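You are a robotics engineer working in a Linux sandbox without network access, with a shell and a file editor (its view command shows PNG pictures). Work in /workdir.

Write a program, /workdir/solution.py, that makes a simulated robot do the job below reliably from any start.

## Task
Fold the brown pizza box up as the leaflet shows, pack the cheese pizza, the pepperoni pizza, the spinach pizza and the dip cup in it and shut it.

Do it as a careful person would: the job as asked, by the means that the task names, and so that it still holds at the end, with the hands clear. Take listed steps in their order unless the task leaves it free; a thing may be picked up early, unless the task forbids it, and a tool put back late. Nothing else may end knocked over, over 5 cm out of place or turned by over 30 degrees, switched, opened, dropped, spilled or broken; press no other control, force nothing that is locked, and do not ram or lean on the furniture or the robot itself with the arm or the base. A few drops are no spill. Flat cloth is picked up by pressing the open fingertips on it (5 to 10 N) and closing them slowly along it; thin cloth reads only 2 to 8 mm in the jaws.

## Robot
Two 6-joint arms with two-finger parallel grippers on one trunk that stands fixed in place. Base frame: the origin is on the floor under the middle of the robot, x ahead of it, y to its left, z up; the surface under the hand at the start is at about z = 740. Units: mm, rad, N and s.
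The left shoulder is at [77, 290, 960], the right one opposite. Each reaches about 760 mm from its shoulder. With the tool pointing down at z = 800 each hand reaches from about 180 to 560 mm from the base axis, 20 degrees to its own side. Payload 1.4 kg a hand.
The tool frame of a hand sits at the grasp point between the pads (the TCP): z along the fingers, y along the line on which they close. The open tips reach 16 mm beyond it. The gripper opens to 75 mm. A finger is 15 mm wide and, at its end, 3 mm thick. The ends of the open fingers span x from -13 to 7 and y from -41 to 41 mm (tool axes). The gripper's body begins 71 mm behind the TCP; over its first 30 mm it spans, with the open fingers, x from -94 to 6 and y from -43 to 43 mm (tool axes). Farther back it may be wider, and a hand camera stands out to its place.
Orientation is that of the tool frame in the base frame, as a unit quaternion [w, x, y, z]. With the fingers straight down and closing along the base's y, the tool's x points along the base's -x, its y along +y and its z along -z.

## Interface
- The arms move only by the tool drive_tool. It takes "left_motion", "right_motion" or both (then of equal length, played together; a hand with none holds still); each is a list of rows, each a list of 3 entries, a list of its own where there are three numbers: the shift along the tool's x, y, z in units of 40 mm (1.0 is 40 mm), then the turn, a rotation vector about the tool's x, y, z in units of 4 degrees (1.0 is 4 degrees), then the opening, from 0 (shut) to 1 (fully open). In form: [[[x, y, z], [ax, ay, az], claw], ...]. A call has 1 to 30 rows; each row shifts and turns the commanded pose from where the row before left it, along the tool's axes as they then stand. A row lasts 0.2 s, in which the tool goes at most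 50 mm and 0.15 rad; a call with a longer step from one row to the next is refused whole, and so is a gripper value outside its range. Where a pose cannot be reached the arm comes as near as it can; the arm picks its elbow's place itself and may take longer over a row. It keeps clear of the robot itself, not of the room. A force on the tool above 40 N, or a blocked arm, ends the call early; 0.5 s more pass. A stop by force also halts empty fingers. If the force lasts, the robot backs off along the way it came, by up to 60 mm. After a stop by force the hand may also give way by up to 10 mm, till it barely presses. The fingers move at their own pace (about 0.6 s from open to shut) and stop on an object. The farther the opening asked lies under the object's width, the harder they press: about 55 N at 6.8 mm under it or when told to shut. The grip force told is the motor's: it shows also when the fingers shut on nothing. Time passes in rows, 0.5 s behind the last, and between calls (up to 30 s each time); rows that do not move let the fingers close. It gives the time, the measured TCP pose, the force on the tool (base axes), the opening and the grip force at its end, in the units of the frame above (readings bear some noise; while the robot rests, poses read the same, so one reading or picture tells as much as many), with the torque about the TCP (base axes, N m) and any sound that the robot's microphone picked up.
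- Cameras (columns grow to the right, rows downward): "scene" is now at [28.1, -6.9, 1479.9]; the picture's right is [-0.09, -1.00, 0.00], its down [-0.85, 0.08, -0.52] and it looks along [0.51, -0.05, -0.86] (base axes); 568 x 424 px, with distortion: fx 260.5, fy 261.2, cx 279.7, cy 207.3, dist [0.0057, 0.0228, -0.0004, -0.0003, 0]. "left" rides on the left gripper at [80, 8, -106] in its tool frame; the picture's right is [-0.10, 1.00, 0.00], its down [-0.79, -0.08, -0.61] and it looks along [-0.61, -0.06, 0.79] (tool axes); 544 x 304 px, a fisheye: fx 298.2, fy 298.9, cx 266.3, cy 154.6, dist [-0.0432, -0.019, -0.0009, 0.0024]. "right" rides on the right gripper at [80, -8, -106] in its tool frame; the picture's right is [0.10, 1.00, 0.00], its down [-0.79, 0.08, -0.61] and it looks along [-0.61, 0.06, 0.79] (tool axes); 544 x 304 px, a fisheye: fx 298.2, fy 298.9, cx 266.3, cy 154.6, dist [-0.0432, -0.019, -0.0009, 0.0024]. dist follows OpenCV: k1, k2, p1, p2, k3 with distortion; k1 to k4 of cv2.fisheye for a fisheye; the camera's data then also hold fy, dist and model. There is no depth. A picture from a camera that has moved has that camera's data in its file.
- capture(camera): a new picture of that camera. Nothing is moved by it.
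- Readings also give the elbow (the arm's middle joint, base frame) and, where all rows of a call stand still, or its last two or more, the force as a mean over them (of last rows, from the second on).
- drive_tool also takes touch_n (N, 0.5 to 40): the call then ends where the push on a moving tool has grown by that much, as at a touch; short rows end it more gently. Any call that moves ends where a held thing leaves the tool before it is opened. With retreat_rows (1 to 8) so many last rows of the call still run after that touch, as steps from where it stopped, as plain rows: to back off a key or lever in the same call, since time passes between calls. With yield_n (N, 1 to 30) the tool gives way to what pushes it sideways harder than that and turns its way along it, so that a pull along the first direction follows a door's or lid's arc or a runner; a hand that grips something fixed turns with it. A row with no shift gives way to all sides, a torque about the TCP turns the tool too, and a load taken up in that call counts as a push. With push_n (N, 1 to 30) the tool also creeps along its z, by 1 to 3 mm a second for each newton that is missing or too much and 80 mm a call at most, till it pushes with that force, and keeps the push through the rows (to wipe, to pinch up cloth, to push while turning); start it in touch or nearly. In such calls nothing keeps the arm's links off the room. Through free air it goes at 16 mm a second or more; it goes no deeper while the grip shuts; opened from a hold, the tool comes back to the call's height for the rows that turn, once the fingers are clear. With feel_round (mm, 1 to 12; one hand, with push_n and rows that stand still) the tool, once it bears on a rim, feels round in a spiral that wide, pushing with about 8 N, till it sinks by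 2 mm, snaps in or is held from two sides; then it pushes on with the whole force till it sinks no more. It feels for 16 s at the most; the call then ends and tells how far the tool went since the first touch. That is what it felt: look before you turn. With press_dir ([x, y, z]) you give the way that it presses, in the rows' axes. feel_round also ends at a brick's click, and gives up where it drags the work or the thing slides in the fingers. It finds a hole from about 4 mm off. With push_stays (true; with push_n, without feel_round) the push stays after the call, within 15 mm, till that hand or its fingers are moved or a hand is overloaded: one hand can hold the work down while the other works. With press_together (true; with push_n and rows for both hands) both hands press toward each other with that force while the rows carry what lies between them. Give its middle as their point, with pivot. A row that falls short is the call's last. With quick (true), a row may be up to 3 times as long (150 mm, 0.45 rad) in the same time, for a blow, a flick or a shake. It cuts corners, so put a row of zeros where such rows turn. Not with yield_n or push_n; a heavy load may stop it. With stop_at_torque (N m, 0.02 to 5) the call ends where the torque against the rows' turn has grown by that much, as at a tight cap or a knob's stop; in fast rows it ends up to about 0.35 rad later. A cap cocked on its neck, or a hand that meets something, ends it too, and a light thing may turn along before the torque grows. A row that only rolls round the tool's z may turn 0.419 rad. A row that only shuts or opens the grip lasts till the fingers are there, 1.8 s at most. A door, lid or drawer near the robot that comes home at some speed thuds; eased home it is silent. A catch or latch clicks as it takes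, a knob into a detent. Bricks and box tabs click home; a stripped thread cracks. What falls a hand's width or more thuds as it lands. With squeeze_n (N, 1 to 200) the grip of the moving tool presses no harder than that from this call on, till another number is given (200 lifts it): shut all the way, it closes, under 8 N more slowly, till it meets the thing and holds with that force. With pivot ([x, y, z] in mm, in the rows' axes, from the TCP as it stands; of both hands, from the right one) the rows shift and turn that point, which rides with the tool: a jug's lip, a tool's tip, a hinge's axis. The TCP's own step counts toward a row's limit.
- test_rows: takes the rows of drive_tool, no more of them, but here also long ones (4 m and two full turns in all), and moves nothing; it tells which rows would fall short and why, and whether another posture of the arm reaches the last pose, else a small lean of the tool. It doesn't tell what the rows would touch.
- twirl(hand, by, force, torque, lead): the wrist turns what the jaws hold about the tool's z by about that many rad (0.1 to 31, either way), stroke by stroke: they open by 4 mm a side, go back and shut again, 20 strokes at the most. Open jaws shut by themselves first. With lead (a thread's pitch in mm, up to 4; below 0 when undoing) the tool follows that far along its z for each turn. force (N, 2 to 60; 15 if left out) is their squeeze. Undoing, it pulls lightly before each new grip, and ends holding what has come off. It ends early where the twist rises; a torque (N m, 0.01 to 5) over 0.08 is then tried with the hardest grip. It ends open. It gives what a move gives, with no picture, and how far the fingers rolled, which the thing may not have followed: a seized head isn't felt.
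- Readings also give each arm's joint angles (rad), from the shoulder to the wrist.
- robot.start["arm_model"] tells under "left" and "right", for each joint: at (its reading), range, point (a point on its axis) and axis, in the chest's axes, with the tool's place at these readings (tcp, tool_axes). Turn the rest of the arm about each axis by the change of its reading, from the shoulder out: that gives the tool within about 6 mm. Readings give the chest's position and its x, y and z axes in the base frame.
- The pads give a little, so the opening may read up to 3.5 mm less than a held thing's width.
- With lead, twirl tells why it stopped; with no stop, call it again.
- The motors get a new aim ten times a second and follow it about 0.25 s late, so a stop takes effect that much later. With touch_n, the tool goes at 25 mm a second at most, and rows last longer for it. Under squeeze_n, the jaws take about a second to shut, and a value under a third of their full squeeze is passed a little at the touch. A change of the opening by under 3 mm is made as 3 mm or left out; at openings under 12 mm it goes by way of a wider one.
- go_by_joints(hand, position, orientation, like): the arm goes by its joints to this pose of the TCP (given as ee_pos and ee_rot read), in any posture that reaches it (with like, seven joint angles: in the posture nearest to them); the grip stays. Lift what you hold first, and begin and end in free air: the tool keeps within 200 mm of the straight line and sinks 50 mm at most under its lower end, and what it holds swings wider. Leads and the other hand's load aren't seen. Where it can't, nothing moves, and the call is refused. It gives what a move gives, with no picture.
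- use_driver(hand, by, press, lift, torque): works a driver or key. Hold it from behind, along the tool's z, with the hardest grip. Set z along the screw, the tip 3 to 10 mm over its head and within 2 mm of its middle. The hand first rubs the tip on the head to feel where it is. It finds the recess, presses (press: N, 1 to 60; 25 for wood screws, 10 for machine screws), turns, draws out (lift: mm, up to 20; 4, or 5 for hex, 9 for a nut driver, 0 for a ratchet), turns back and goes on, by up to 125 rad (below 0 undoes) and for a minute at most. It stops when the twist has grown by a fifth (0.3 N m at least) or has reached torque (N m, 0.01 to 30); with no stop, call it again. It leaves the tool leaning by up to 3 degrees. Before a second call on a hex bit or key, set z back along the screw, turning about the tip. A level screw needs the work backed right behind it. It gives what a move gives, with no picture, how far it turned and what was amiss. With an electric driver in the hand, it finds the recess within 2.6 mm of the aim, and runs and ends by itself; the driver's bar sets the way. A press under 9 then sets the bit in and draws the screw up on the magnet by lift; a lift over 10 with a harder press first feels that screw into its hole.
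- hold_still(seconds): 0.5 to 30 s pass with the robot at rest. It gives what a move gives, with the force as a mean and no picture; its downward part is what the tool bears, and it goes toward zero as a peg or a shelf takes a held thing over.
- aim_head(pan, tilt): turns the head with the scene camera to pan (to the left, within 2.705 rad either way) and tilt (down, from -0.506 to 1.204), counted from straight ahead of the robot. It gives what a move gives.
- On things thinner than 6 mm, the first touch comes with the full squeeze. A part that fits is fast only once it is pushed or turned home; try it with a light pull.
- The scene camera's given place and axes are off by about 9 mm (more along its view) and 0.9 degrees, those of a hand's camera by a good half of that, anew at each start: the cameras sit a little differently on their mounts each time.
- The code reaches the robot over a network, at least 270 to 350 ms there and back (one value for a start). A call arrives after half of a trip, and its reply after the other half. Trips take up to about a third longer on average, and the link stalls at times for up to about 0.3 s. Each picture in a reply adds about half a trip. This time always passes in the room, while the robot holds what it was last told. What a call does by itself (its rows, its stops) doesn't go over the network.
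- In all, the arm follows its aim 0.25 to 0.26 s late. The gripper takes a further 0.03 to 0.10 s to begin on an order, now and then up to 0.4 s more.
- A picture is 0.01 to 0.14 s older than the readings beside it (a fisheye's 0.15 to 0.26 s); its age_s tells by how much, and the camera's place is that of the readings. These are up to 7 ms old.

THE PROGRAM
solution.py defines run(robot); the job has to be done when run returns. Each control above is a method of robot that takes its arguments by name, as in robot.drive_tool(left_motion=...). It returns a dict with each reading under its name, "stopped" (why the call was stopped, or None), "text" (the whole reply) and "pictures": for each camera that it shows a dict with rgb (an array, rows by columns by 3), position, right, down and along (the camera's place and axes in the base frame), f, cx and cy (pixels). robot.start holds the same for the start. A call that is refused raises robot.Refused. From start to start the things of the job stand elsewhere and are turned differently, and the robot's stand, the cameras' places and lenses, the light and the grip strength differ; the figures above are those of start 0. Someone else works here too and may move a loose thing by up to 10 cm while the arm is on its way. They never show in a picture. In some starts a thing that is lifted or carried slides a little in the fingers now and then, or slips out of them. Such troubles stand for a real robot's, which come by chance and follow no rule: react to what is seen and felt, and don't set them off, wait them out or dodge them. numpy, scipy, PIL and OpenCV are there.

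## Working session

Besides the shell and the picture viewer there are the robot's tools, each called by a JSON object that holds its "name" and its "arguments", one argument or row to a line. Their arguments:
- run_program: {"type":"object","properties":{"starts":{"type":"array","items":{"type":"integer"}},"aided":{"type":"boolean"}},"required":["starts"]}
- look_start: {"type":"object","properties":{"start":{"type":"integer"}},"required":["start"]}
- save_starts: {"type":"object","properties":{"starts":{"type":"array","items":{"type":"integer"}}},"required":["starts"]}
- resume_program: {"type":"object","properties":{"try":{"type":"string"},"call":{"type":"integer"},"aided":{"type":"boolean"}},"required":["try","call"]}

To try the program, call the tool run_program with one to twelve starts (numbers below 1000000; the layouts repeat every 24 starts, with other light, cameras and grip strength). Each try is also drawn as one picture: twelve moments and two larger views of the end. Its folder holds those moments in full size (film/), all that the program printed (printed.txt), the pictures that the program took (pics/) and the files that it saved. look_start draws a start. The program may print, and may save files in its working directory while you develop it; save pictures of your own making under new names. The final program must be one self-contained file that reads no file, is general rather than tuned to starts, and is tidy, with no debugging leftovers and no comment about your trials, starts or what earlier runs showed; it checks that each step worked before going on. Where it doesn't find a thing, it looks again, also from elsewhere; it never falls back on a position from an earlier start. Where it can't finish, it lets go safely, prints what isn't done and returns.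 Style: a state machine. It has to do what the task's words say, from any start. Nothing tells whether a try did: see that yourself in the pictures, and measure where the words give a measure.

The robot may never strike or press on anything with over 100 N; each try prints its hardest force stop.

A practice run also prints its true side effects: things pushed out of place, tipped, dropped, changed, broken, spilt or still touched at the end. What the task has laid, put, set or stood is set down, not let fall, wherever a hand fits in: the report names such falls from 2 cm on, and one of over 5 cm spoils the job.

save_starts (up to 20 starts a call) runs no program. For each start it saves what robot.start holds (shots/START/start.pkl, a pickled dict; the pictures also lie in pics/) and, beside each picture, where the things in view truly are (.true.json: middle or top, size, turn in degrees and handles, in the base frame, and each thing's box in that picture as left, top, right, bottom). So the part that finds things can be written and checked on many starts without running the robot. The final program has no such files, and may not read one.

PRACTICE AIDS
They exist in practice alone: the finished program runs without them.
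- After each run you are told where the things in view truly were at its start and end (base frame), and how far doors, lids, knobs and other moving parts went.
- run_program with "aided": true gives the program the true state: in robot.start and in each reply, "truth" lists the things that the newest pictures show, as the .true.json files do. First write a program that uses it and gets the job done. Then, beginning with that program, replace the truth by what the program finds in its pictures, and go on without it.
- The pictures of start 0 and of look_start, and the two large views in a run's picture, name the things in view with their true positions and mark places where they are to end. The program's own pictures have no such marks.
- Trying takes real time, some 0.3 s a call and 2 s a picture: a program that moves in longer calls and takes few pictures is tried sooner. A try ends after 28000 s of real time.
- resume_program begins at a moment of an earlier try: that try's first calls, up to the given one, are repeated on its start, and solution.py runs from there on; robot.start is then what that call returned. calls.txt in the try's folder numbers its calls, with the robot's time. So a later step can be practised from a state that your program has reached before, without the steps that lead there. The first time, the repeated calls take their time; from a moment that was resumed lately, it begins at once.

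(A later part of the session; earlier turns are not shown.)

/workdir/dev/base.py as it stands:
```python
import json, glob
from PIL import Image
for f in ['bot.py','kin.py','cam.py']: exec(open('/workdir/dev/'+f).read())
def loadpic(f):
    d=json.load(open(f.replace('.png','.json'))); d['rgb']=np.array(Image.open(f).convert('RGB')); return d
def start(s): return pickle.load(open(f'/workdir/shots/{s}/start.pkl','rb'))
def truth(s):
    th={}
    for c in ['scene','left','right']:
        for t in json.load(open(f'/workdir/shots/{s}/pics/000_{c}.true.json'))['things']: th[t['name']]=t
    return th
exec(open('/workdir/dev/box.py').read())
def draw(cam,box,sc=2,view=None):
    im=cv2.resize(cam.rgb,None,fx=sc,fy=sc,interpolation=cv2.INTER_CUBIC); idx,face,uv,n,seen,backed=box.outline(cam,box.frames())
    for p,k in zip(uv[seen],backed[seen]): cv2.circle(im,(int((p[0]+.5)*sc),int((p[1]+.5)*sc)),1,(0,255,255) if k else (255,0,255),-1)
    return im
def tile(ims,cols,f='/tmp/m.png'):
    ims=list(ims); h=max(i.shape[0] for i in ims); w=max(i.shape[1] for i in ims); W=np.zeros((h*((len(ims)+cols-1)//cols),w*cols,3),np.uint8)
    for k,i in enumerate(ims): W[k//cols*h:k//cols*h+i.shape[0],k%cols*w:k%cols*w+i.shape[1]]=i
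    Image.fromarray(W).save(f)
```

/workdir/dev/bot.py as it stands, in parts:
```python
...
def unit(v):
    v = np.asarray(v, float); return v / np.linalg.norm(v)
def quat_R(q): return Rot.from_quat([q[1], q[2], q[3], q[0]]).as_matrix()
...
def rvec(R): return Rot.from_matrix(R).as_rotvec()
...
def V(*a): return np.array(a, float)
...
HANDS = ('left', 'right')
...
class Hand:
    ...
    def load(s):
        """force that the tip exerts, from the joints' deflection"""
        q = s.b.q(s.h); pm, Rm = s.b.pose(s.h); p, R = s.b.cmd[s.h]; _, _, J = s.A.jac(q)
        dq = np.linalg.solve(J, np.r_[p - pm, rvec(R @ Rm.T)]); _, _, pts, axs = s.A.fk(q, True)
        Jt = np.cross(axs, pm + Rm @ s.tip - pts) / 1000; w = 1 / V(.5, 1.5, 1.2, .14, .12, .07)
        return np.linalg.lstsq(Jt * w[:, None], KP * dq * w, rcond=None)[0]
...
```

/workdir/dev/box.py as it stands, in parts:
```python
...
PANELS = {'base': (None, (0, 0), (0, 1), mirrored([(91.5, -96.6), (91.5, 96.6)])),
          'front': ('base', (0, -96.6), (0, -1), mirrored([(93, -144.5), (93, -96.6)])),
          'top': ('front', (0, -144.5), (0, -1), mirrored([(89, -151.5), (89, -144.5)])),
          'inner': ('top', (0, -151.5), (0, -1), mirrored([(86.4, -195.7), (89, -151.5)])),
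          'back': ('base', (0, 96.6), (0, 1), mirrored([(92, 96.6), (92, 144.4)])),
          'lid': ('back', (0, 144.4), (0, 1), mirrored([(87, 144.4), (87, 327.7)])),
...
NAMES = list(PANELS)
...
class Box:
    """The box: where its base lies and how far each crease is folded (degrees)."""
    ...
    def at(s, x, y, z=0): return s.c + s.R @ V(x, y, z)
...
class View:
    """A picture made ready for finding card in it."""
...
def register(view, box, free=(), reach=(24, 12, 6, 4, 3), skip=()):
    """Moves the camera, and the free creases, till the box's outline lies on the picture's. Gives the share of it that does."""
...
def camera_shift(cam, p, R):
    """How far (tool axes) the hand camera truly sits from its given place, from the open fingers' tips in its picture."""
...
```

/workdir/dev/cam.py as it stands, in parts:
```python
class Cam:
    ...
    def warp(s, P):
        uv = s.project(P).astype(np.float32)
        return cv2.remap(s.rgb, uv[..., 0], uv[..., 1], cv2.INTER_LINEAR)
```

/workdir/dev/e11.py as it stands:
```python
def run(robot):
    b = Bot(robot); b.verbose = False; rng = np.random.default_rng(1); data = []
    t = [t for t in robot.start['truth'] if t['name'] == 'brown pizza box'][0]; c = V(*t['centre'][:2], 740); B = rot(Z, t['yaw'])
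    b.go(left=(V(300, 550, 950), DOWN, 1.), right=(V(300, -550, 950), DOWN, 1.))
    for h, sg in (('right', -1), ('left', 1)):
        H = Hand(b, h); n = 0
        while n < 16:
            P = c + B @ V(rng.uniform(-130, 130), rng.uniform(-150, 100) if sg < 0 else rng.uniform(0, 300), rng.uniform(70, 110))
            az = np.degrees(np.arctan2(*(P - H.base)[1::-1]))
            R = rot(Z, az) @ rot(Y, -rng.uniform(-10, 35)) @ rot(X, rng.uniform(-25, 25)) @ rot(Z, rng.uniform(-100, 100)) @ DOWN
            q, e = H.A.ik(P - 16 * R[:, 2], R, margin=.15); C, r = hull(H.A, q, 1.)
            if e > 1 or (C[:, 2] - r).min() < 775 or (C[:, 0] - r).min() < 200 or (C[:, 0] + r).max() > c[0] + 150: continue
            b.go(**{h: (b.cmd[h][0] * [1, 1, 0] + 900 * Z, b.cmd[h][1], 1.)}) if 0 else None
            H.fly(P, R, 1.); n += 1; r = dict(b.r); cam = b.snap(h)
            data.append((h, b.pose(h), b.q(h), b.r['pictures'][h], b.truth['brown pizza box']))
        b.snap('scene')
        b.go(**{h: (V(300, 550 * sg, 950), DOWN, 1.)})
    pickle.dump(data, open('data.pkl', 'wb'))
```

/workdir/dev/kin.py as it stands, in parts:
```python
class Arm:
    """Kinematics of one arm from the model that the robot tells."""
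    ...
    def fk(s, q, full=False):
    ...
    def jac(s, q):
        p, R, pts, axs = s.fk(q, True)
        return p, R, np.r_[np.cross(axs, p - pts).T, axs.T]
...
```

```bash
cd /workdir; cat > /tmp/a.py <<'E'
exec(open('/workdir/dev/base.py').read())
for run,s in (('029_start4',4),('029_start0',0)):
  data=pickle.load(open(f'/workdir/runs/{run}/data.pkl','rb')); st=start(s)
  for h in HANDS:
    A=Arm(st['arm_model'][h],V(0,0,960)); D=[d for d in data if d[0]==h]
    sh=[camera_shift(Cam(d[3]),*d[1]) for d in D]; sh=np.array([x for x in sh if x is not None]); m=np.median(sh,0); print(run,h,len(sh),m,sh.std(0))
    E=[];Js=[]
    for _,(p,R),q,pic,t in D:
        cam=Cam(pic); cam.p=cam.p+R@m; p0,R0=cam.p.copy(),cam.R.copy(); box=Box(t['centre'],t['yaw']); v=View(cam)
        k=register(v,box,reach=(48,36,24,16,10,6,4,3)); Dm=cam.R@R0.T; e=np.r_[cam.p+Dm@(p-p0)-p,np.degrees(rvec(Dm))]
        if s==4: print(f'  {k:.2f} {len(v.last[0]):3d}',p,e, np.degrees(q).round())
        if k>.7 and len(v.last[0])>80:
            J=A.jac(q)[2]; J=np.r_[J[:3]*np.pi/180,J[3:]]; E.append(e)
            Js.append(np.c_[J,np.r_[R,np.zeros((3,3))],np.r_[np.zeros((3,3)),R],np.r_[np.eye(3),np.zeros((3,3))]])
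    E=np.array(E); W=V(1,1,1,2,2,2); J=np.concatenate(Js*W[:,None]); y=(E*W).ravel(); pr=np.r_[[2]*6,[2]*3,[1]*3,[3]*3]
    x=np.linalg.solve(J.T@J+np.diag(1/pr**2),J.T@y); print('  n',len(E),'mean',E.mean(0),'std',E.std(0),'\n  fit',x,'res',(E-np.array(Js)@x).std(0))
E
python3 /tmp/a.py
```

```text
029_start4 left 15 [ 6.3  0.7 -7.3] [3.6 2.1 5.6]
  0.98 241 [357.2 -13.5 849. ] [ 4.3  8.6 -3.7  2.7  2.2  1.1] [ 50.  44.  74.  57. 104.  24.]
  0.97 215 [340.5 -17.  847.4] [ 3.6 11.1 -8.1  2.6  3.3  0.6] [36. 33. 99. 38. 71. 75.]
  0.97 229 [335.9 -26.9 832.6] [ 2.8 10.4 -7.8  2.2  3.3  0.7] [ 42.  31. 102.  34.  84.  83.]
  0.96 136 [552.1 171.7 848.9] [ 3.6  0.5 -8.4  1.6  2.8  1.3] [ 28.  43.  87.  28. 117. -81.]
  0.98 217 [361.7  35.9 827.2] [ 3.1  9.9 -5.2  3.2  2.5  1.1] [ 41.  27. 107.  29.  79. -49.]
  0.98 251 [433.7 139.2 831.3] [ 1.2  4.  -2.4  1.8  3.6  1.7] [ 19.  31.  99.  44.  66. -88.]
  1.00 102 [537.9 -45.1 826.7] [ 0.7  8.7 -7.3  2.2  3.1  1. ] [ 42.  61.  53.  35. 105. -28.]
  0.98 133 [473.6 117.7 822.2] [ 1.8  6.2 -8.6  0.8  3.7  0.2] [ 24.  29. 110.  16. 105.  82.]
  0.97 258 [475.3 223.6 835.8] [ 0.5 -0.9 -6.6  0.6  4.5  1.7] [  7.  24. 111.  22.  68. -69.]
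  0.99 264 [393.1  88.9 848.2] [ 2.7  4.8 -3.6  1.8  3.2  0.7] [29. 30. 97. 40. 85. 10.]
  0.98 181 [474.1  10.4 837.2] [ 3.   6.4 -8.6  1.8  4.   0.9] [36. 39. 88. 22. 97. 17.]
  0.96 165 [395.3 100.1 855.4] [ 4.5  5.2 -2.5  1.5  3.4  1. ] [21. 35. 89. 55. 80. 54.]
  0.98 207 [374.8  -3.  846.3] [ 2.6  7.9 -4.   2.7  2.9  1.6] [42. 39. 82. 46. 88.  8.]
  0.97 301 [360.6  62.1 839.5] [ 2.6  8.4 -5.8  2.5  3.6  0.8] [ 32.  25. 108.  31.  83.  27.]
  0.97 167 [383.2  34.8 845.2] [ 3.7  7.3 -5.1  1.9  3.3  0.7] [26. 36. 95. 45. 70. 76.]
  0.97  91 [476.9 177.4 832.2] [  1.3   4.  -11.3  -0.3   4.2   0.3] [ 17.  21. 123.   5. 105.  96.]
  n 16 mean [ 2.6  6.4 -6.2  1.9  3.4  1. ] std [1.2 3.3 2.5 0.9 0.6 0.4] 
  fit [ 0.4  0.8 -0.5  3.3  0.4  1.  -1.8  1.  -2.3 -0.1  0.5 -0.4 13.2  2.2 -2.4] res [0.8 1.3 1.  0.2 0.4 0.4]
029_start4 right 16 [-4.   1.3  0.8] [2.4 2.8 0.6]
  0.99 184 [450.9  10.7 831. ] [ 1.6 -2.  -1.9 -1.3 -1.1 -1.1] [ 40.  38.  92.  19. 100.  16.]
  0.98 177 [418.1 -19.8 838.4] [ 4.6 -0.3 -2.1 -1.2 -2.3 -1. ] [ 43.  45.  75.  49. 108.  24.]
  0.89 199 [ 393.8 -164.8  855.1] [-0.3 -0.9  2.  -1.6 -1.1 -1.4] [ 30.  23. 106.  49.  92. -87.]
  0.99 137 [ 468.8 -199.5  846.3] [-2.9 -2.8 -0.1 -1.5  0.  -1.5] [ 18.  22. 114.  21.  87. -81.]
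  0.99 149 [359.  -96.1 843.2] [ 3.5 -3.3  0.7 -1.3 -2.  -0.5] [ 37.  33.  93.  58.  83. -69.]
  0.84 268 [ 491.7 -154.5  860.1] [-1.  -2.3  0.9 -1.4 -1.1 -1.1] [ 23.  39.  79.  49.  90. -48.]
  0.97 188 [ 413.6 -233.   846.9] [-0.8  2.2 -3.3 -2.2 -0.2 -1.2] [ -2.  20. 116.  27.  69.  28.]
  0.97 259 [355.9 -78.4 839.5] [-0.2  0.2 -3.4 -1.7 -1.2 -1.7] [ 31.  20. 116.  23.  79.  10.]
  0.97 276 [ 373.7 -170.5  837.1] [ 0.5  3.1 -1.  -1.4 -2.1 -1. ] [ 28.  27. 105.  44.  99.  -8.]
  0.99 128 [512.8 -87.8 830.4] [ 0.5  2.1  0.9 -1.7 -1.1 -0.5] [ 25.  48.  71.  49. 104.  72.]
  0.99 151 [454.9 -35.5 831.5] [ 0.1 -7.5 -4.2 -1.9 -1.1 -1.5] [28. 36. 95. 27. 88. 66.]
  0.94 126 [496.  -43.4 848.4] [ 0.8 -4.5  1.1 -1.2 -1.5 -1.5] [ 37.  57.  51.  68.  95. -79.]
  0.98 204 [380.1  10.6 854.2] [ 3.  -3.3 -4.1 -2.4 -1.9 -0.8] [40. 48. 64. 62. 83. 17.]
  0.99 184 [ 434.7 -109.8  821.4] [ 1.1 -1.3 -4.3 -2.8 -0.5 -1.3] [15. 44. 85. 46. 66. 28.]
  0.99 141 [ 519.2 -100.8  826.4] [ 2.5 -0.4 -1.8 -1.4 -0.8 -1.3] [ 28.  41.  89.  24. 115.  45.]
  0.96 224 [427.9 -33.7 828.5] [ 3.5 -1.2 -1.5 -1.7 -1.9 -1.5] [38. 45. 75. 48. 98.  8.]
  n 16 mean [ 1.  -1.4 -1.4 -1.7 -1.2 -1.2] std [1.9 2.6 2.  0.4 0.7 0.3] 
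  fit [-0.  -0.3  0.9 -0.4  2.1  0.7 -0.2  0.8 -2.6  0.2 -0.5  0.   1.4  4.9 -2.4] res [1.3 2.4 1.3 0.3 0.4 0.4]
029_start0 left 15 [-2.4 -2.2  3.5] [1.6 2.  0.5]
  n 16 mean [-1.2 -6.5  2.9  0.2 -3.2 -1.3] std [1.9 2.9 3.1 0.6 0.6 0.5] 
  fit [  0.2   0.2   0.4  -3.3   1.1  -1.3   0.3   0.3  -3.1  -0.2   0.    0.3 -10.3  -3.9   1.3] res [1.  1.4 1.3 0.3 0.5 0.4]
029_start0 right 16 [-2.7 -0.2 -1.8] [2.5 3.  1. ]
  n 16 mean [-0.1 -1.9 -3.7 -3.  -0.5 -0.2] std [2.8 3.  2.6 0.3 0.9 0.4] 
  fit [ 0.6 -0.4  1.6  0.3  2.9  0.  -2.3 -0.3 -2.5  0.2 -0.2  0.1  4.9  4.8 -2.2] res [1.6 2.2 1.3 0.4 0.5 0.4]
```

```bash
cd /workdir; cat > /tmp/a.py <<'E'
exec(open('/workdir/dev/base.py').read())
data=pickle.load(open(f'/workdir/runs/029_start4/data.pkl','rb'))
for h,(p,R),q,pic,t in data[:8]+data[16:24]:
    cam=Cam(pic); d=camera_shift(cam,p,R); m=R.T@(cam.p-p)
    print(h,m,None if d is None else m+d,np.degrees(rvec(R.T@cam.R)),pic.get('age_s'))
E
python3 /tmp/a.py
```

```text
right [  80.2   -5.2 -105.6] [  77.4   -4.7 -105.2] [-30.8 -28.4  81.5] 0.183
right [  83.7   -8.9 -109.5] [  73.7   -3.8 -107.3] [-29.  -27.3  80.8] 0.202
right [  78.6   -9.8 -106. ] [  77.    -7.  -105.3] [-30.9 -27.7  79.6] 0.204
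right [  78.    -8.8 -106. ] [  77.1   -2.2 -105.6] [-29.7 -29.   80.9] 0.204
right [  79.8   -2.2 -107.5] [  75.4   -7.9 -106.3] [-31.2 -26.6  82.2] 0.181
right [  79.8   -5.8 -106.4] [  76.4   -4.4 -106.2] [-30.3 -28.   81.7] 0.191
right [  81.8   -5.7 -107. ] [  76.8   -5.3 -105.7] [-30.9 -27.8  82.5] 0.18
right [  80.5   -8.1 -106.3] [  76.5   -5.8 -105.5] [-30.6 -27.9  80.4] 0.2
left [  78.8    5.7 -105.3] [  85.1    6.5 -112.4] [-29.1 -31.1  91.2] 0.219
left [  78.1    6.3 -107.6] [  83.4    8.5 -113.2] [-27.8 -31.1  91.4] 0.217
left [  77.6    5.7 -102.8] [  87.4    7.9 -110.9] [-29.5 -32.3  91. ] 0.206
left [  78.9   10.1 -105.5] None [-28.4 -31.6  92.6] 0.231
left [  79.2    5.3 -104.2] [  85.7    8.5 -111.9] [-28.6 -32.   90.7] 0.221
left [  79.4    8.9 -105.3] [  97.9    5.9 -134.7] [-28.  -32.3  92.4] 0.217
left [  79.5    7.  -105.9] [  84.     6.3 -113.3] [-28.7 -30.6  91.5] 0.218
left [  79.5    4.6 -105.4] [  84.5    7.2 -112.5] [-28.5 -31.2  90.5] 0.218
```

```bash
cd /workdir; cat > /tmp/a.py <<'E'
exec(open('/workdir/dev/base.py').read())
for h in HANDS:
  M=[]
  for s in range(24):
    st=start(s); cam=Cam(loadpic(f'/workdir/shots/{s}/pics/000_{h}.png')); p=V(*st[h+'_ee_pos']); R=quat_R(st[h+'_ee_rot'])
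    M.append(np.r_[R.T@(cam.p-p),np.degrees(rvec(R.T@cam.R))])
  print(np.mean(M,0).round(2).tolist(),np.std(M,0).round(2).tolist()); print(np.array(M)[:5])
E
python3 /tmp/a.py; head -12 runs/029_start4/calls.txt
```

```text
[79.56, 7.54, -105.85, -28.4, -31.36, 91.78] [0.56, 0.45, 0.19, 0.09, 0.08, 0.05]
[[  80.4    7.7 -105.7  -28.4  -31.3   91.7]
 [  79.7    8.3 -105.9  -28.3  -31.4   91.8]
 [  78.6    7.6 -106.1  -28.4  -31.4   91.8]
 [  79.4    7.1 -105.8  -28.3  -31.4   91.7]
 [  78.9    7.3 -105.6  -28.6  -31.3   91.8]]
[79.49, -7.36, -106.37, -30.56, -27.68, 81.13] [1.1, 1.0, 0.18, 0.08, 0.08, 0.07]
[[  77.7   -7.6 -106.4  -30.6  -27.6   81.1]
 [  79.    -8.7 -106.3  -30.5  -27.7   81. ]
 [  81.    -7.9 -106.4  -30.6  -27.8   81.1]
 [  79.6   -6.2 -106.5  -30.5  -27.6   81.1]
 [  81.1   -7.6 -106.3  -30.6  -27.7   81.1]]
1 2.7 s drive_tool
2 7.2 s drive_tool
3 7.5 s capture
4 9.3 s drive_tool
5 9.6 s capture
6 13.4 s drive_tool
7 13.8 s capture
8 15.6 s drive_tool
9 15.9 s capture
10 17.9 s drive_tool
11 18.2 s capture
12 20.4 s drive_tool
```

```bash
cd /workdir; cat > /tmp/a.py <<'E'
exec(open('/workdir/dev/base.py').read())
for run,s in (('029_start4',4),('029_start0',0)):
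  data=pickle.load(open(f'/workdir/runs/{run}/data.pkl','rb')); st=start(s)
  for h in HANDS:
    A=Arm(st['arm_model'][h],V(0,0,960)); D=[d for d in data if d[0]==h]
    cam=Cam(loadpic(f'/workdir/shots/{s}/pics/000_{h}.png')); p=V(*st[h+'_ee_pos']); R=quat_R(st[h+'_ee_rot']); mp,mR=R.T@(cam.p-p),R.T@cam.R
    def tool(cam): R=cam.R@mR.T; return cam.p-R@mp,R
    sh=[camera_shift(Cam(d[3]),*tool(Cam(d[3]))) for d in D]; sh=np.array([x for x in sh if x is not None]); m=np.median(sh,0); print(run,h,len(sh),m,np.median(abs(sh-m),0).round(2).tolist(),sh.std(0))
    E=[];Js=[];dd=[]
    for _,(p1,R1),q,pic,t in D:
        cam=Cam(pic); p,R=tool(cam); dd.append(np.r_[p-p1,np.degrees(rvec(R@R1.T)),A.fk(q)[0]-p1]); cam.p=cam.p+R@m; p0,R0=cam.p.copy(),cam.R.copy(); box=Box(t['centre'],t['yaw']); v=View(cam)
        k=register(v,box,reach=(48,36,24,16,10,6,4,3)); Dm=cam.R@R0.T; e=np.r_[cam.p+Dm@(p-p0)-p,np.degrees(rvec(Dm))]
        if k>.7 and len(v.last[0])>80:
            J=A.jac(q)[2]; J=np.r_[J[:3]*np.pi/180,J[3:]]; E.append(e)
            Js.append(np.c_[J,np.r_[R,np.zeros((3,3))],np.r_[np.zeros((3,3)),R],np.r_[np.eye(3),np.zeros((3,3))]])
    print('  moved since',np.std(dd,0))
    E=np.array(E); W=V(1,1,1,2,2,2); J=np.concatenate(Js*W[:,None]); y=(E*W).ravel(); pr=np.r_[[2]*6,[2]*3,[1]*3,[6]*3]
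    x=np.linalg.solve(J.T@J+np.diag(1/pr**2),J.T@y); print('  n',len(E),'mean',E.mean(0),'std',E.std(0),'\n  fit',x,'res',(E-np.array(Js)@x).std(0))
E
python3 /tmp/a.py; python3 - <<'E'
import pickle
l=pickle.load(open('/workdir/runs/029_start4/log.pkl','rb'))
import numpy as np
for h,p,R,kw,r in l[2:12]: print(h,(np.array(r[h+'_ee_pos'])-p).round(1))
E
```

```text
029_start4 left 15 [ 5.6  0.7 -6.9] [0.06, 0.02, 0.08] [2.9 1.2 5. ]
  moved since [1.9 1.  0.8 0.4 0.6 0.8 0.3 0.3 0.3]
  n 16 mean [ 2.2  6.6 -5.9  1.9  3.4  1. ] std [1.1 3.2 2.6 0.9 0.6 0.4] 
  fit [ 0.6  0.5 -0.2  3.3  0.4  1.1 -1.2  0.9 -2.8 -0.1  0.5 -0.4 14.8  2.4 -3.2] res [0.8 1.2 1.  0.2 0.4 0.4]
029_start4 right 15 [-4.7  1.9  0.5] [0.07, 0.01, 0.09] [0.1 0.  0.1]
  moved since [2.3 2.2 0.8 0.7 0.6 0.8 0.3 0.2 0.4]
  n 16 mean [ 0.9 -1.9 -1.9 -1.7 -1.2 -1.2] std [1.8 2.6 2.1 0.4 0.7 0.3] 
  fit [-0.1 -0.5  0.9 -0.3  2.1  0.6  0.6  0.3 -2.6  0.2 -0.4  0.1  1.4  5.4 -3.7] res [1.2 2.4 1.3 0.3 0.4 0.4]
029_start0 left 16 [-2.7 -2.4  3.1] [0.04, 0.02, 0.04] [0.1 0.  0.1]
  moved since [2.  1.1 0.7 0.5 0.6 0.7 0.3 0.2 0.4]
  n 16 mean [-1.3 -6.4  2.5  0.2 -3.2 -1.3] std [1.9 2.9 3.2 0.6 0.6 0.5] 
  fit [  0.1   0.3   0.3  -3.4   1.1  -1.2   0.7   0.5  -2.7  -0.2   0.    0.4 -11.   -4.3   1.5] res [1.  1.4 1.3 0.3 0.5 0.4]
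029_start0 right 16 [-1.6 -0.8 -1.4] [0.03, 0.02, 0.04] [0.1 0.1 0.3]
  moved since [2.6 2.6 0.7 0.6 0.7 0.7 0.2 0.3 0.5]
  n 16 mean [ 0.3 -1.3 -3.1 -3.  -0.5 -0.2] std [2.9 3.1 2.6 0.3 0.9 0.4] 
  fit [ 0.6 -0.6  1.5  0.5  2.9  0.1 -3.2  0.2 -3.2  0.2 -0.3  0.   5.4  5.3 -3.9] res [1.5 2.1 1.4 0.4 0.5 0.4]
right [-2.2 -1.6  1.9]
right [5.6 6.8 1.3]
right [-2.  -1.9 -0.9]
right [-5.8 -4.1 -3.1]
right [ 7.9  4.6 -0.9]
right [-2.4  1.3  0.9]
right [-2.  -2.5 -3.1]
right [-3.7 -0.4 -0.4]
right [ 2.1  7.2 -0. ]
right [0.1 2.4 2.2]
```

```bash
cd /workdir; cat > /tmp/a.py <<'E'
exec(open('/workdir/dev/base.py').read())
ims=[]; S=.3
def px(P): return np.round(np.c_[(650-np.array(P)[:,1])*S,(850-np.array(P)[:,0])*S]).astype(np.int32)
for s in range(24):
    th=truth(s); t=th['brown pizza box']; box=Box(t['centre'],t['yaw'])
    cam=Cam(loadpic(f'/workdir/shots/{s}/pics/000_scene.png'))
    xs=850-np.arange(0,700*S)/S; ys=650-np.arange(0,1300*S)/S
    im=cam.warp(np.stack(np.broadcast_arrays(xs[:,None],ys[None],740.),-1)).copy()
    for n in NAMES: cv2.polylines(im,[px([box.at(x,y) for x,y in PANELS[n][3]])],True,(255,255,0))
    lim=[]
    for a,b in (('cheese pizza','spinach pizza'),('pepperoni pizza','dip cup')):
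        if a not in th or b not in th: lim.append(None); continue
        A,B=V(*th[a]['centre']),V(*th[b]['centre']); c=(A+B)/2; u=unit((A-B)*[1,1,0]); v=np.cross(Z,u)
        C=[c+u*i*100+v*j*42 for i,j in ((1,1),(1,-1),(-1,-1),(-1,1))]; cv2.polylines(im,[px(C)],True,(255,0,0))
        G=np.array([c+u*i*100+v*j*42 for i in np.linspace(-1,1,41) for j in (-1,1)]); G=G[(G[:,0]>300)&(G[:,0]<520)]
        lim.append(int(G[np.abs(G[:,1]).argmin(),1]) if len(G) else 0)
    cv2.rectangle(im,tuple(px([[270,283]])[0]),tuple(px([[550,-283]])[0]),(0,255,255)); cv2.putText(im,str(s),(3,14),0,.5,(255,255,255)); ims.append(im)
    print(s,t['centre'][:2],t['yaw'],lim,end=' | ')
tile(ims,4)
E
python3 /tmp/a.py
```

```text
0 [489.0, -39.0] 17.0 [327, -340] | 1 [479.0, -20.0] 19.0 [437, -265] | 2 [403.0, -132.0] 5.0 [0, -315] | 3 [499.0, 74.0] 4.0 [443, -217] | 4 [466.0, -72.0] 5.0 [317, -399] | 5 [475.0, -179.0] -4.0 [0, -398] | 6 [503.0, -32.0] -16.0 [391, -285] | 7 [450.0, 131.0] 35.0 [439, -286] | 8 [393.0, -63.0] -3.0 [456, -345] | 9 [472.0, 31.0] 20.0 [0, -331] | 10 [379.0, -66.0] 11.0 [363, -331] | 11 [413.0, -70.0] 4.0 [477, -303] | 12 [496.0, 67.0] 29.0 [462, -341] | 13 [415.0, -120.0] 16.0 [300, -409] | 14 [489.0, 6.0] 20.0 [0, -427] | 15 [383.0, -132.0] 19.0 [261, -409] | 16 [499.0, -128.0] -18.0 [365, 0] | 17 [476.0, -64.0] -14.0 [0, 0] | 18 [430.0, -139.0] 22.0 [277, -376] | 19 [525.0, -142.0] 18.0 [245, -409] | 20 [391.0, 47.0] -150.0 [323, -413] | 21 [492.0, -14.0] 167.0 [341, -414] | 22 [389.0, -41.0] -6.0 [425, -313] | 23 [483.0, -64.0] 13.0 [331, -430] | 
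```

View /tmp/m.png

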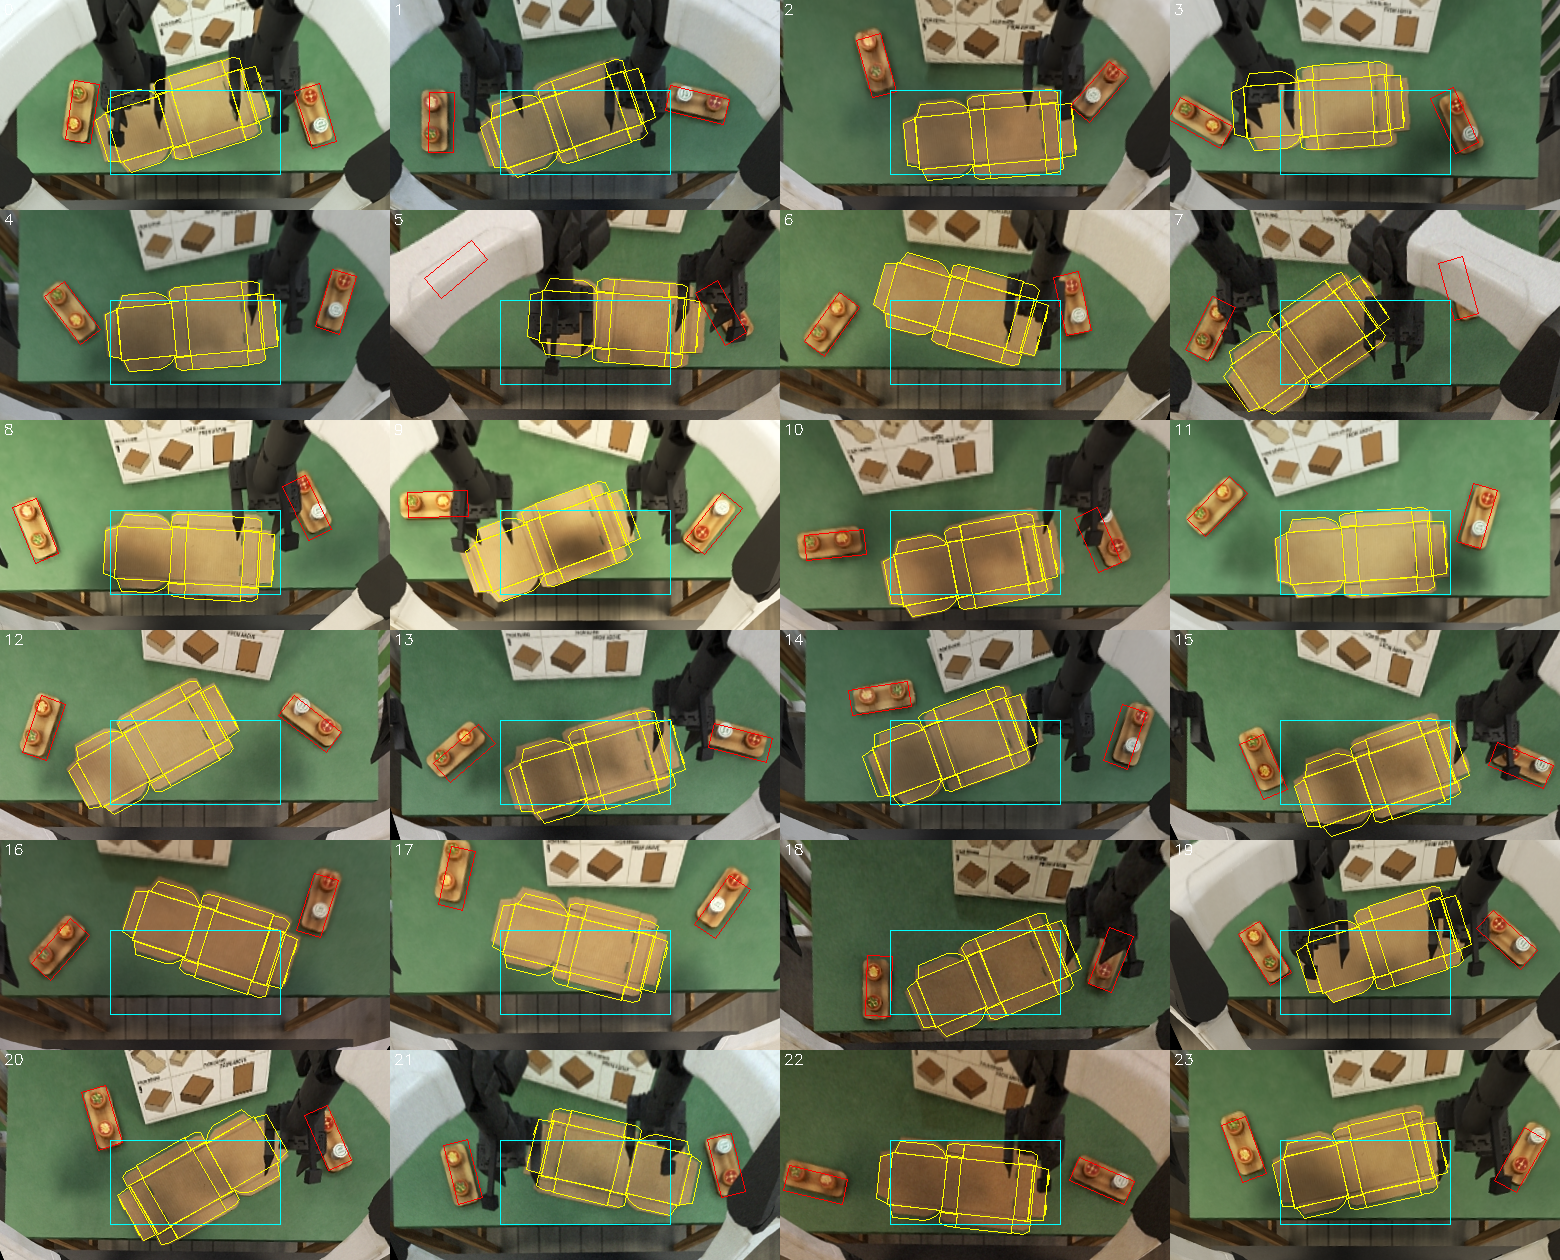

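```bash
cd /workdir; python3 - <<'E'
from PIL import Image
import glob
fs=['runs/016_start4/pics/002_scene.png']+glob.glob('runs/029_start0/pics/0[36]*_scene.png')
print(fs)
W=Image.new('RGB',(568*3,424))
for i,f in enumerate(fs[:3]): W.paste(Image.open(f),(568*i,0))
W.save('/tmp/m.png')
import pickle
s=pickle.load(open('shots/4/start.pkl','rb')); print(s.keys()); print(s['arm_model']['right']); print(s['arm_model']['left']['axis'])
E
cat runs/029_start4/calls.txt | tail -3
```

```text
['runs/016_start4/pics/002_scene.png']
dict_keys(['stopped', 'text', 'clock', 'left_ee_pos', 'left_ee_rot', 'left_force', 'left_moment', 'left_width', 'left_finger_force', 'left_joint angles', 'left_elbow', 'right_ee_pos', 'right_ee_rot', 'right_force', 'right_moment', 'right_width', 'right_finger_force', 'right_joint angles', 'right_elbow', 'chest position', 'chest axes', 'head pan, tilt', 'pictures', 'arm_model'])
{'at': [0.344, 0.32585, 0.0, 1.55561, 1.2535, 1.56416, 0.33353], 'range': [[-2.58309, 3.01942], [-1.53589, 2.05949], [0.0, 0.0], [0.03491, 3.05433], [-1.53589, 1.53589], [0.03491, 3.10669], [-2.05949, 2.05949]], 'point': [[60.0, -300.0, -40.9], [78.8, -293.2, 0.0], [78.8, -293.2, 0.0], [158.4, -264.7, 250.1], [395.3, -179.9, 232.3], [432.9, -166.4, 158.6], [395.9, -179.4, 123.0]], 'axis': [[0.0, 0.0, 1.0], [-0.3372, 0.9414, 0.0], [0.0, 0.0, 0.0], [-0.3372, 0.9414, 0.0], [-0.3372, 0.9414, 0.0], [-0.9414, -0.3372, -0.0067], [0.0041, 0.0085, -1.0]], 'slides': [False, False, False, False, False, False, False], 'tcp': [352.4, -178.8, -8.1], 'tool_axes': [[-0.9999, -0.0105, -0.0042], [-0.0105, 0.9999, 0.0084], [0.0041, 0.0085, -1.0]]}
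[[0.0, 0.0, -1.0], [-0.4776, 0.8786, 0.0], [0.0, 0.0, 0.0], [-0.4776, 0.8786, 0.0], [-0.4776, 0.8786, 0.0], [0.8785, 0.4776, -0.0101], [0.0098, 0.0031, 0.9999]]
67 112.0 s capture
68 112.5 s capture
69 116.5 s drive_tool
```

View /tmp/m.png

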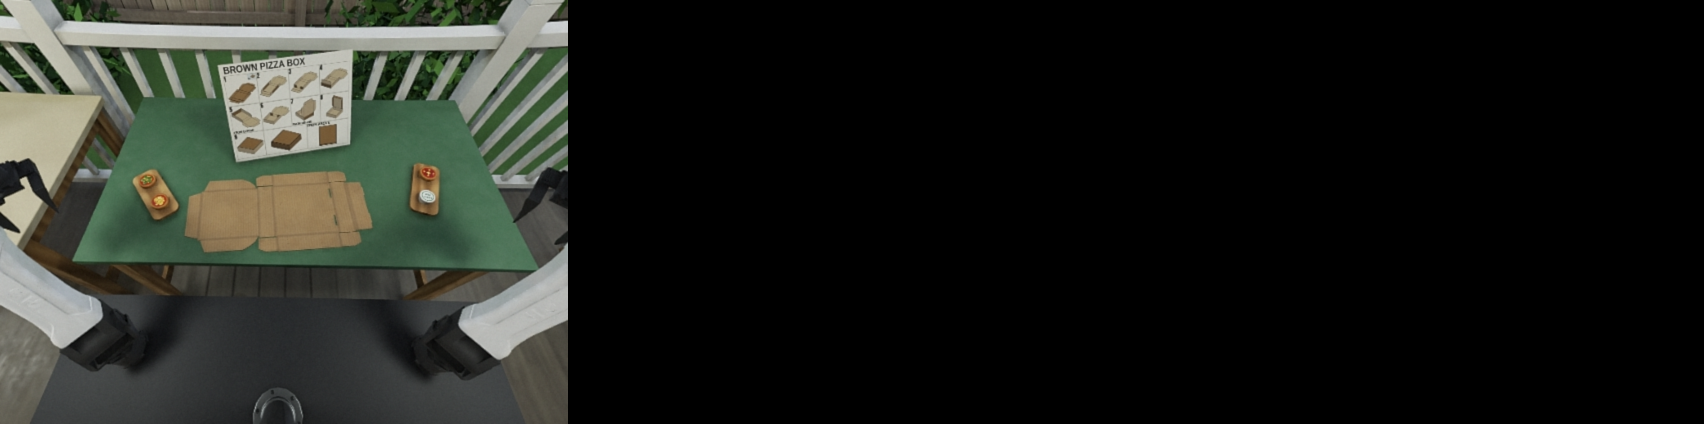

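```bash
cd /workdir/dev; cat fitpair5.py; python3 -c "
import numpy as np; D=np.load('D.npy',allow_pickle=True); print(D.shape, D[:2])"; grep -l "test_rows" e*.py; ls ../runs/*/*.pkl ../runs/*/*.npy 2>/dev/null | grep -v log.pkl
```

```text
src=open('fitpair3.py').read(); exec(src[:src.index('init=')])
init=[(0,[0,3,8,12,37]),(0,[-8,10,-25,16,37]),(0,[-15,18,-55,18,37]),(0,[-60,18,-55,18,37]),(0,[-100,25,-73,18,5]),(0,[-15,22,-95,18,0]),(0,[-50,20,-125,24,0]),(0,[81,14,-120,20,0]),(0,[40,14,-107,18,0]),
 (2,[-70,12,0,28,0]),(2,[0,18,0,30,0]),(2,[62,8,0,28,0]),(3,[0,25,0,35,0]),(3,[0,10,-70,35,0]),(3,[0,10,-140,30,0])]
src=open("fitpair3.py").read(); fr=[a for a,b in init]; exec(src[src.index('def cen'):src.index('x0=np.array')])
x0=np.array([b for a,b in init],float).ravel(); x=x0.copy()
for T in (2,.5):
    x=least_squares(lambda x:np.r_[dist(x,T),(x-x0)*np.tile([.5,.5,.5,.7,2],len(fr))],x,loss='soft_l1',f_scale=4,max_nfev=15).x
print(np.c_[fr,x.reshape(-1,5),dist(x,1,True)].round().astype(int).tolist()); print(np.percentile(dist(x,.01),[1,5,25,50,75,95,99]))
(241, 24) [[ 9.76049512e-01  9.86044083e-01  1.35755542e+00  1.40875339e+00
   2.22483888e+00  1.43551587e+00  2.93983981e+02 -7.28711672e+01
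   7.90469521e+02  3.16274380e+02  7.88813557e+01  9.77571089e+02
   3.10666035e+02  7.04943981e+01  8.94386863e+02  1.92331408e+02
   2.70634062e+00  8.31148687e+02  1.94508884e+02 -1.01097544e+02
   1.10571417e+03  3.59336262e+02 -2.13317252e+01  8.81621950e+02]
 [ 9.81962188e-01  1.91144948e-01  2.45702845e+00 -1.08601574e-01
   1.38855347e+00  1.50759009e+00  2.02643331e+02  4.57379972e+01
   8.41037132e+02  1.92737928e+02 -1.01230198e+02  1.03176351e+03
   2.34087920e+02 -3.94099800e+01  9.93164946e+02  1.10476250e+02
   1.36113255e+01  9.31442365e+02  9.89351442e+01 -2.41651659e+02
   1.21917413e+03  2.74752281e+02 -3.85217998e+01  8.95227408e+02]]
e5.py
e9.py
../runs/014_start12/selfcol.pkl
../runs/020_start4/pair.pkl
../runs/029_start0/data.pkl
../runs/029_start4/data.pkl
```

```bash
cd /workdir/dev; cat fitpair3.py | cut -c1-260; cat e9.py | cut -c1-240; cat e5.py | cut -c1-240
```

```text
src=open('fitpair.py').read(); exec(src[:src.index('# spheres')].replace("print((pts-p)@R, axs@R)",""))
def frames(S):
    p,R,pts,axs,g,sd=S; W=p+R@V(-44,0,-166)
    def F(z,x): return np.stack([x,np.cross(z,x),z],-1)
    u=W-pts[:,3]; u/=np.linalg.norm(u,axis=1)[:,None]; v=pts[:,3]-pts[:,2]; v/=np.linalg.norm(v,axis=1)[:,None]
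    return [(p,R),(W,F(R[:,:,2],-axs[:,4])),(W,F(np.cross(-axs[:,4],axs[:,3]),-axs[:,4])),(pts[:,3],F(v,np.cross(axs[:,3],v)))]
FR=[frames(S) for S in P]
init=[(0,[0,0,0,10]),(0,[-10,0,-40,15]),(0,[-44,0,-70,25]),(0,[-80,0,-75,15]),(0,[-10,0,-80,15]),(0,[-44,0,-110,35]),(0,[80,0,-106,15]),(0,[40,0,-110,10]),
 (1,[0,0,0,40]),(2,[0,0,0,35]),(2,[-40,0,0,35]),(2,[40,0,0,30]),(3,[0,0,0,50]),(3,[0,0,-70,35]),(3,[0,0,-140,35])]
fr=[a for a,b in init]
def cen(x,s):
    X_=x.reshape(-1,5); C=[];r=[];idx=[]
    for k,(f,a) in enumerate(zip(fr,X_)):
        o,R=FR[s][f]; g=P[s][4]
        for sg in (1,-1): C.append(o+np.einsum('nij,nj->ni',R,np.c_[a[0]+0*g,sg*(a[1]+a[4]*g*(f==0)),a[2]+0*g])); r.append(a[3]); idx.append(k)
    return np.stack(C,1),np.array(r),np.array(idx)
def dist(x,T,cnt=False):
    C0,r0,idx=cen(x,0);C1,r1,_=cen(x,1)
    d=(np.sqrt(np.maximum((C0**2).sum(2)[:,:,None]+(C1**2).sum(2)[:,None]-2*C0@C1.transpose(0,2,1),0))-r0[:,None]-r1).reshape(len(C0),-1); m=d.min(1)
    if cnt: k=d.argmin(1); return np.bincount(np.r_[idx[k//len(r0)],idx[k%len(r0)]],minlength=len(fr))
    return m-T*np.log(np.exp(-(d-m[:,None])/T).sum(1))
x0=np.array([b+[30 if i<2 else 0] for i,(a,b) in enumerate(init)],float); x0[:,1]=8; x0=x0.ravel(); x=x0.copy()
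for T in (5,2,.5):
    x=least_squares(lambda x:np.r_[dist(x,T),(x-x0)*.1],x,loss='soft_l1',f_scale=3,max_nfev=25).x
print(np.c_[fr,x.reshape(-1,5),dist(x,1,True)]); print(np.percentile(dist(x,.01),[1,5,25,50,75,95,99]))
def run(robot):
    b = Bot(robot); b.verbose = False; rng = np.random.default_rng(1); log = []
    def rnd(s, steep):
        az = -s * rng.uniform(10, 60)
        return rot(Z, az) @ rot(Y, -rng.uniform(-25, steep)) @ rot(X, rng.uniform(-35, 35)) @ DOWN @ rot(Z, rng.uniform(-115, 115))
    for rep in range(28):
        h, o, s = ('left', 'right', 1) if rep % 2 else ('right', 'left', -1)
        while True:
            p, R = V(rng.uniform(330, 450), rng.uniform(-70, 70), 900), rnd(s, 35)
            if b.arm[h].ik(p, R)[1] < 1: break
        g = float(rng.choice([0, 1])); go = float(rng.choice([0, 1]))
        b.go(**{o: (V(360, -s * 380, 950), DOWN, go)}); b.go(**{h: (p, R, g)}); A = b.arm[o]; n = 0
        while n < 30:
            Ro = rnd(-s, 70); d = unit(V(rng.uniform(-1.3, 1.3), -s * rng.uniform(0, 1), rng.uniform(0, 1) * (rng.random() < .3)))
            T = p + V(*rng.uniform(-40, 40, 2), rng.uniform(-20, 130) * (rng.random() < .5))
            ps = []; qs = []; q = None
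            for r in np.arange(240, -20, -10.):
                q, e = A.ik(T + d * r, Ro, q)
                if e < 1: ps.append(T + d * r); qs.append(q)
                elif ps: break
            if len(ps) < 14: continue
            p0, R0 = b.cmd[o]; rows = []
            for pk in [ps[0] - s * 60 * Y * (A.ik(ps[0] - s * 60 * Y, Ro)[1] < 1)] + ps:
                rows.append([(R0.T @ (pk - p0) / 40).tolist(), (np.degrees(rvec(R0.T @ Ro)) / 4).tolist(), go]); p0, R0 = pk, Ro
            r = robot.test_rows(**{o + '_motion': rows}); n += 1
            log.append((h, b.q(h), b.cmd[h], g, o, go, Ro, ps, qs, r['text']))
        pickle.dump(log, open('pair.pkl', 'wb'))
    for l in log[:4]: print(l[-1][:300])
def run(robot):
    b = Bot(robot); b.verbose = False
    b.go(left=(V(200, 600, 950), rot(Z, 50) @ DOWN, 1.), right=(V(420, -250, 880), DOWN, 1.))
    rng = np.random.default_rng(0); A = b.arm['right']; log = []
    while len(log) < 400:
        az = rng.uniform(-10, 75); z = rng.uniform(750, 900)
        R = rot(Z, az) @ rot(Y, -rng.uniform(-30, 60)) @ rot(X, rng.uniform(-45, 45)) @ DOWN @ rot(Z, rng.uniform(-110, 110))
        d = rot(Z, az) @ X
        ps = [V(60, -300, z) + r * d for r in np.arange(440, 140, -12.)]
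        qs = []; keep = []; q = None
        for p in ps:
            q, e = A.ik(p, R, q)
            if e < 1: qs.append(q); keep.append(p)
            elif keep: break
        if len(keep) < 8: continue
        p0, R0 = b.cmd['right']; rows = []
        for p in keep:
            rows.append([(R0.T @ (p - p0) / 40).tolist(), (np.degrees(rvec(R0.T @ R)) / 4).tolist(), 1]); p0, R0 = p, R
        r = robot.test_rows(right_motion=rows)
        log.append((R, keep, qs, r['text']))
    pickle.dump(log, open('selfcol.pkl', 'wb'))
    for l in log[:6]: print(l[3][:250])
```

```bash
cd /workdir/dev; cat fitpair.py | cut -c1-260 | head -30; python3 - <<'E'
import pickle
l=pickle.load(open('/workdir/runs/020_start4/pair.pkl','rb'))
for x in l[:2]: print(x[-1][:500]); print()
l=pickle.load(open('/workdir/runs/014_start12/selfcol.pkl','rb'))
for x in l[:2]: print(x[-1][:400]); print()
E
```

```text
exec(open('/workdir/dev/base.py').read())
import re
from scipy.optimize import least_squares
m=start(4)['arm_model']; A={h:Arm(m[h],V(0,0,960)) for h in HANDS}
L=pickle.load(open('/workdir/runs/020_start4/pair.pkl','rb')); D=[]
def desc(h,q,g):
    p,R,pts,axs=A[h].fk(q,True); return p,R,pts,axs,g,(1 if h=='left' else -1)
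p,R,pts,axs,_,_=desc('left',V(0,.4,1.7,1,1.57,0),1); print((pts-p)@R, axs@R)
for h,q,cmd,g,o,go,Ro,ps,qs,txt in L:
    k=re.search(r'row (\d+): the arm would meet the other arm; short by ([\d.]+) mm and ([\d.]+)',txt)
    if not k or int(k[1])<4 or float(k[3])>.02 or float(k[2])>16: continue
    first=int(re.search(r'row (\d+)',txt)[1])
    if first!=int(k[1]): continue
    i=int(k[1])-2; pb=ps[i]+unit(ps[0]-ps[1])*float(k[2]); qb,e=A[o].ik(pb,Ro,qs[i])
    D.append((desc(h,q,g),desc(o,qb,go)))
print(len(L),len(D))
P=[[np.array([d[s][k] for d in D]) for k in range(6)] for s in (0,1)]
# spheres: tool-frame (x,y,z,r); y scaled by side for the camera; fingers add opening
fin=[[0,2,8,6],[-5,6,-18,10],[-15,10,-45,14],[-50,10,-55,14]]
body=[[-15,0,-85,25],[-70,0,-85,25],[-44,0,-110,35],[-44,0,-150,35],[80,8,-106,22],[40,8,-110,15]]
def spheres(x,S):
    p,R,pts,axs,g,sd=S; F=x[:16].reshape(4,4); Bd=x[16:40].reshape(6,4); C=[];r=[]
    for f in F:
        for s in (1,-1): C.append(p+np.einsum('nij,nj->ni',R,np.c_[f[0]+0*g,s*(f[1]+37.5*g),f[2]+0*g])); r.append(f[3])
    for f in Bd: C.append(p+np.einsum('nij,nj->ni',R,np.c_[f[0]+0*g,f[1]*sd,f[2]+0*g])); r.append(f[3])
    W=p+R@V(-44,0,-x[40]); 
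    C.append(pts[:,4]+axs[:,4]*x[41]);r.append(x[42]); C.append(pts[:,3]);r.append(x[43])
    for t in (.25,.5,.75): C.append(pts[:,3]*(1-t)+pts[:,2]*t);r.append(x[44])
    return np.stack(C,1),np.array(r)
def dist(x,T):
left hand would fall short: row 11, 12, 13, 14, 15, 16, 17, 18, 19, 20, 21, 22, 23, 24, 25, 26, 27 (row 11: the arm would meet the other arm; short by 13.0 mm and 0.0 rad; no clear posture reaches the last pose from here)

left hand would fall short: row 11, 12, 13, 14, 15, 16, 17, 18, 19, 20, 21, 22, 23, 24, 25, 26, 27 (row 11: the arm would meet the other arm; short by 10.0 mm and 0.0 rad; no clear posture reaches the last pose from here; it does with the tool turned by [0.052, -0.384, 0.349] rad about the base axes)

right hand would fall short: row 3, 4, 5, 6, 7, 8, 9, 10, 11, 12, 13, 14, 15, 16, 17 (row 3: the arm would meet the robot's body; short by 4.0 mm and 0.0 rad; no clear posture reaches the last pose from here)

right hand would fall short: row 7, 8, 9, 10, 11, 12, 13, 14, 15, 16, 17, 18, 19, 20, 21 (row 7: the arm would meet the robot's body; short by 4.0 mm and 0.0 rad; no clear posture reaches the last pose from here)
```

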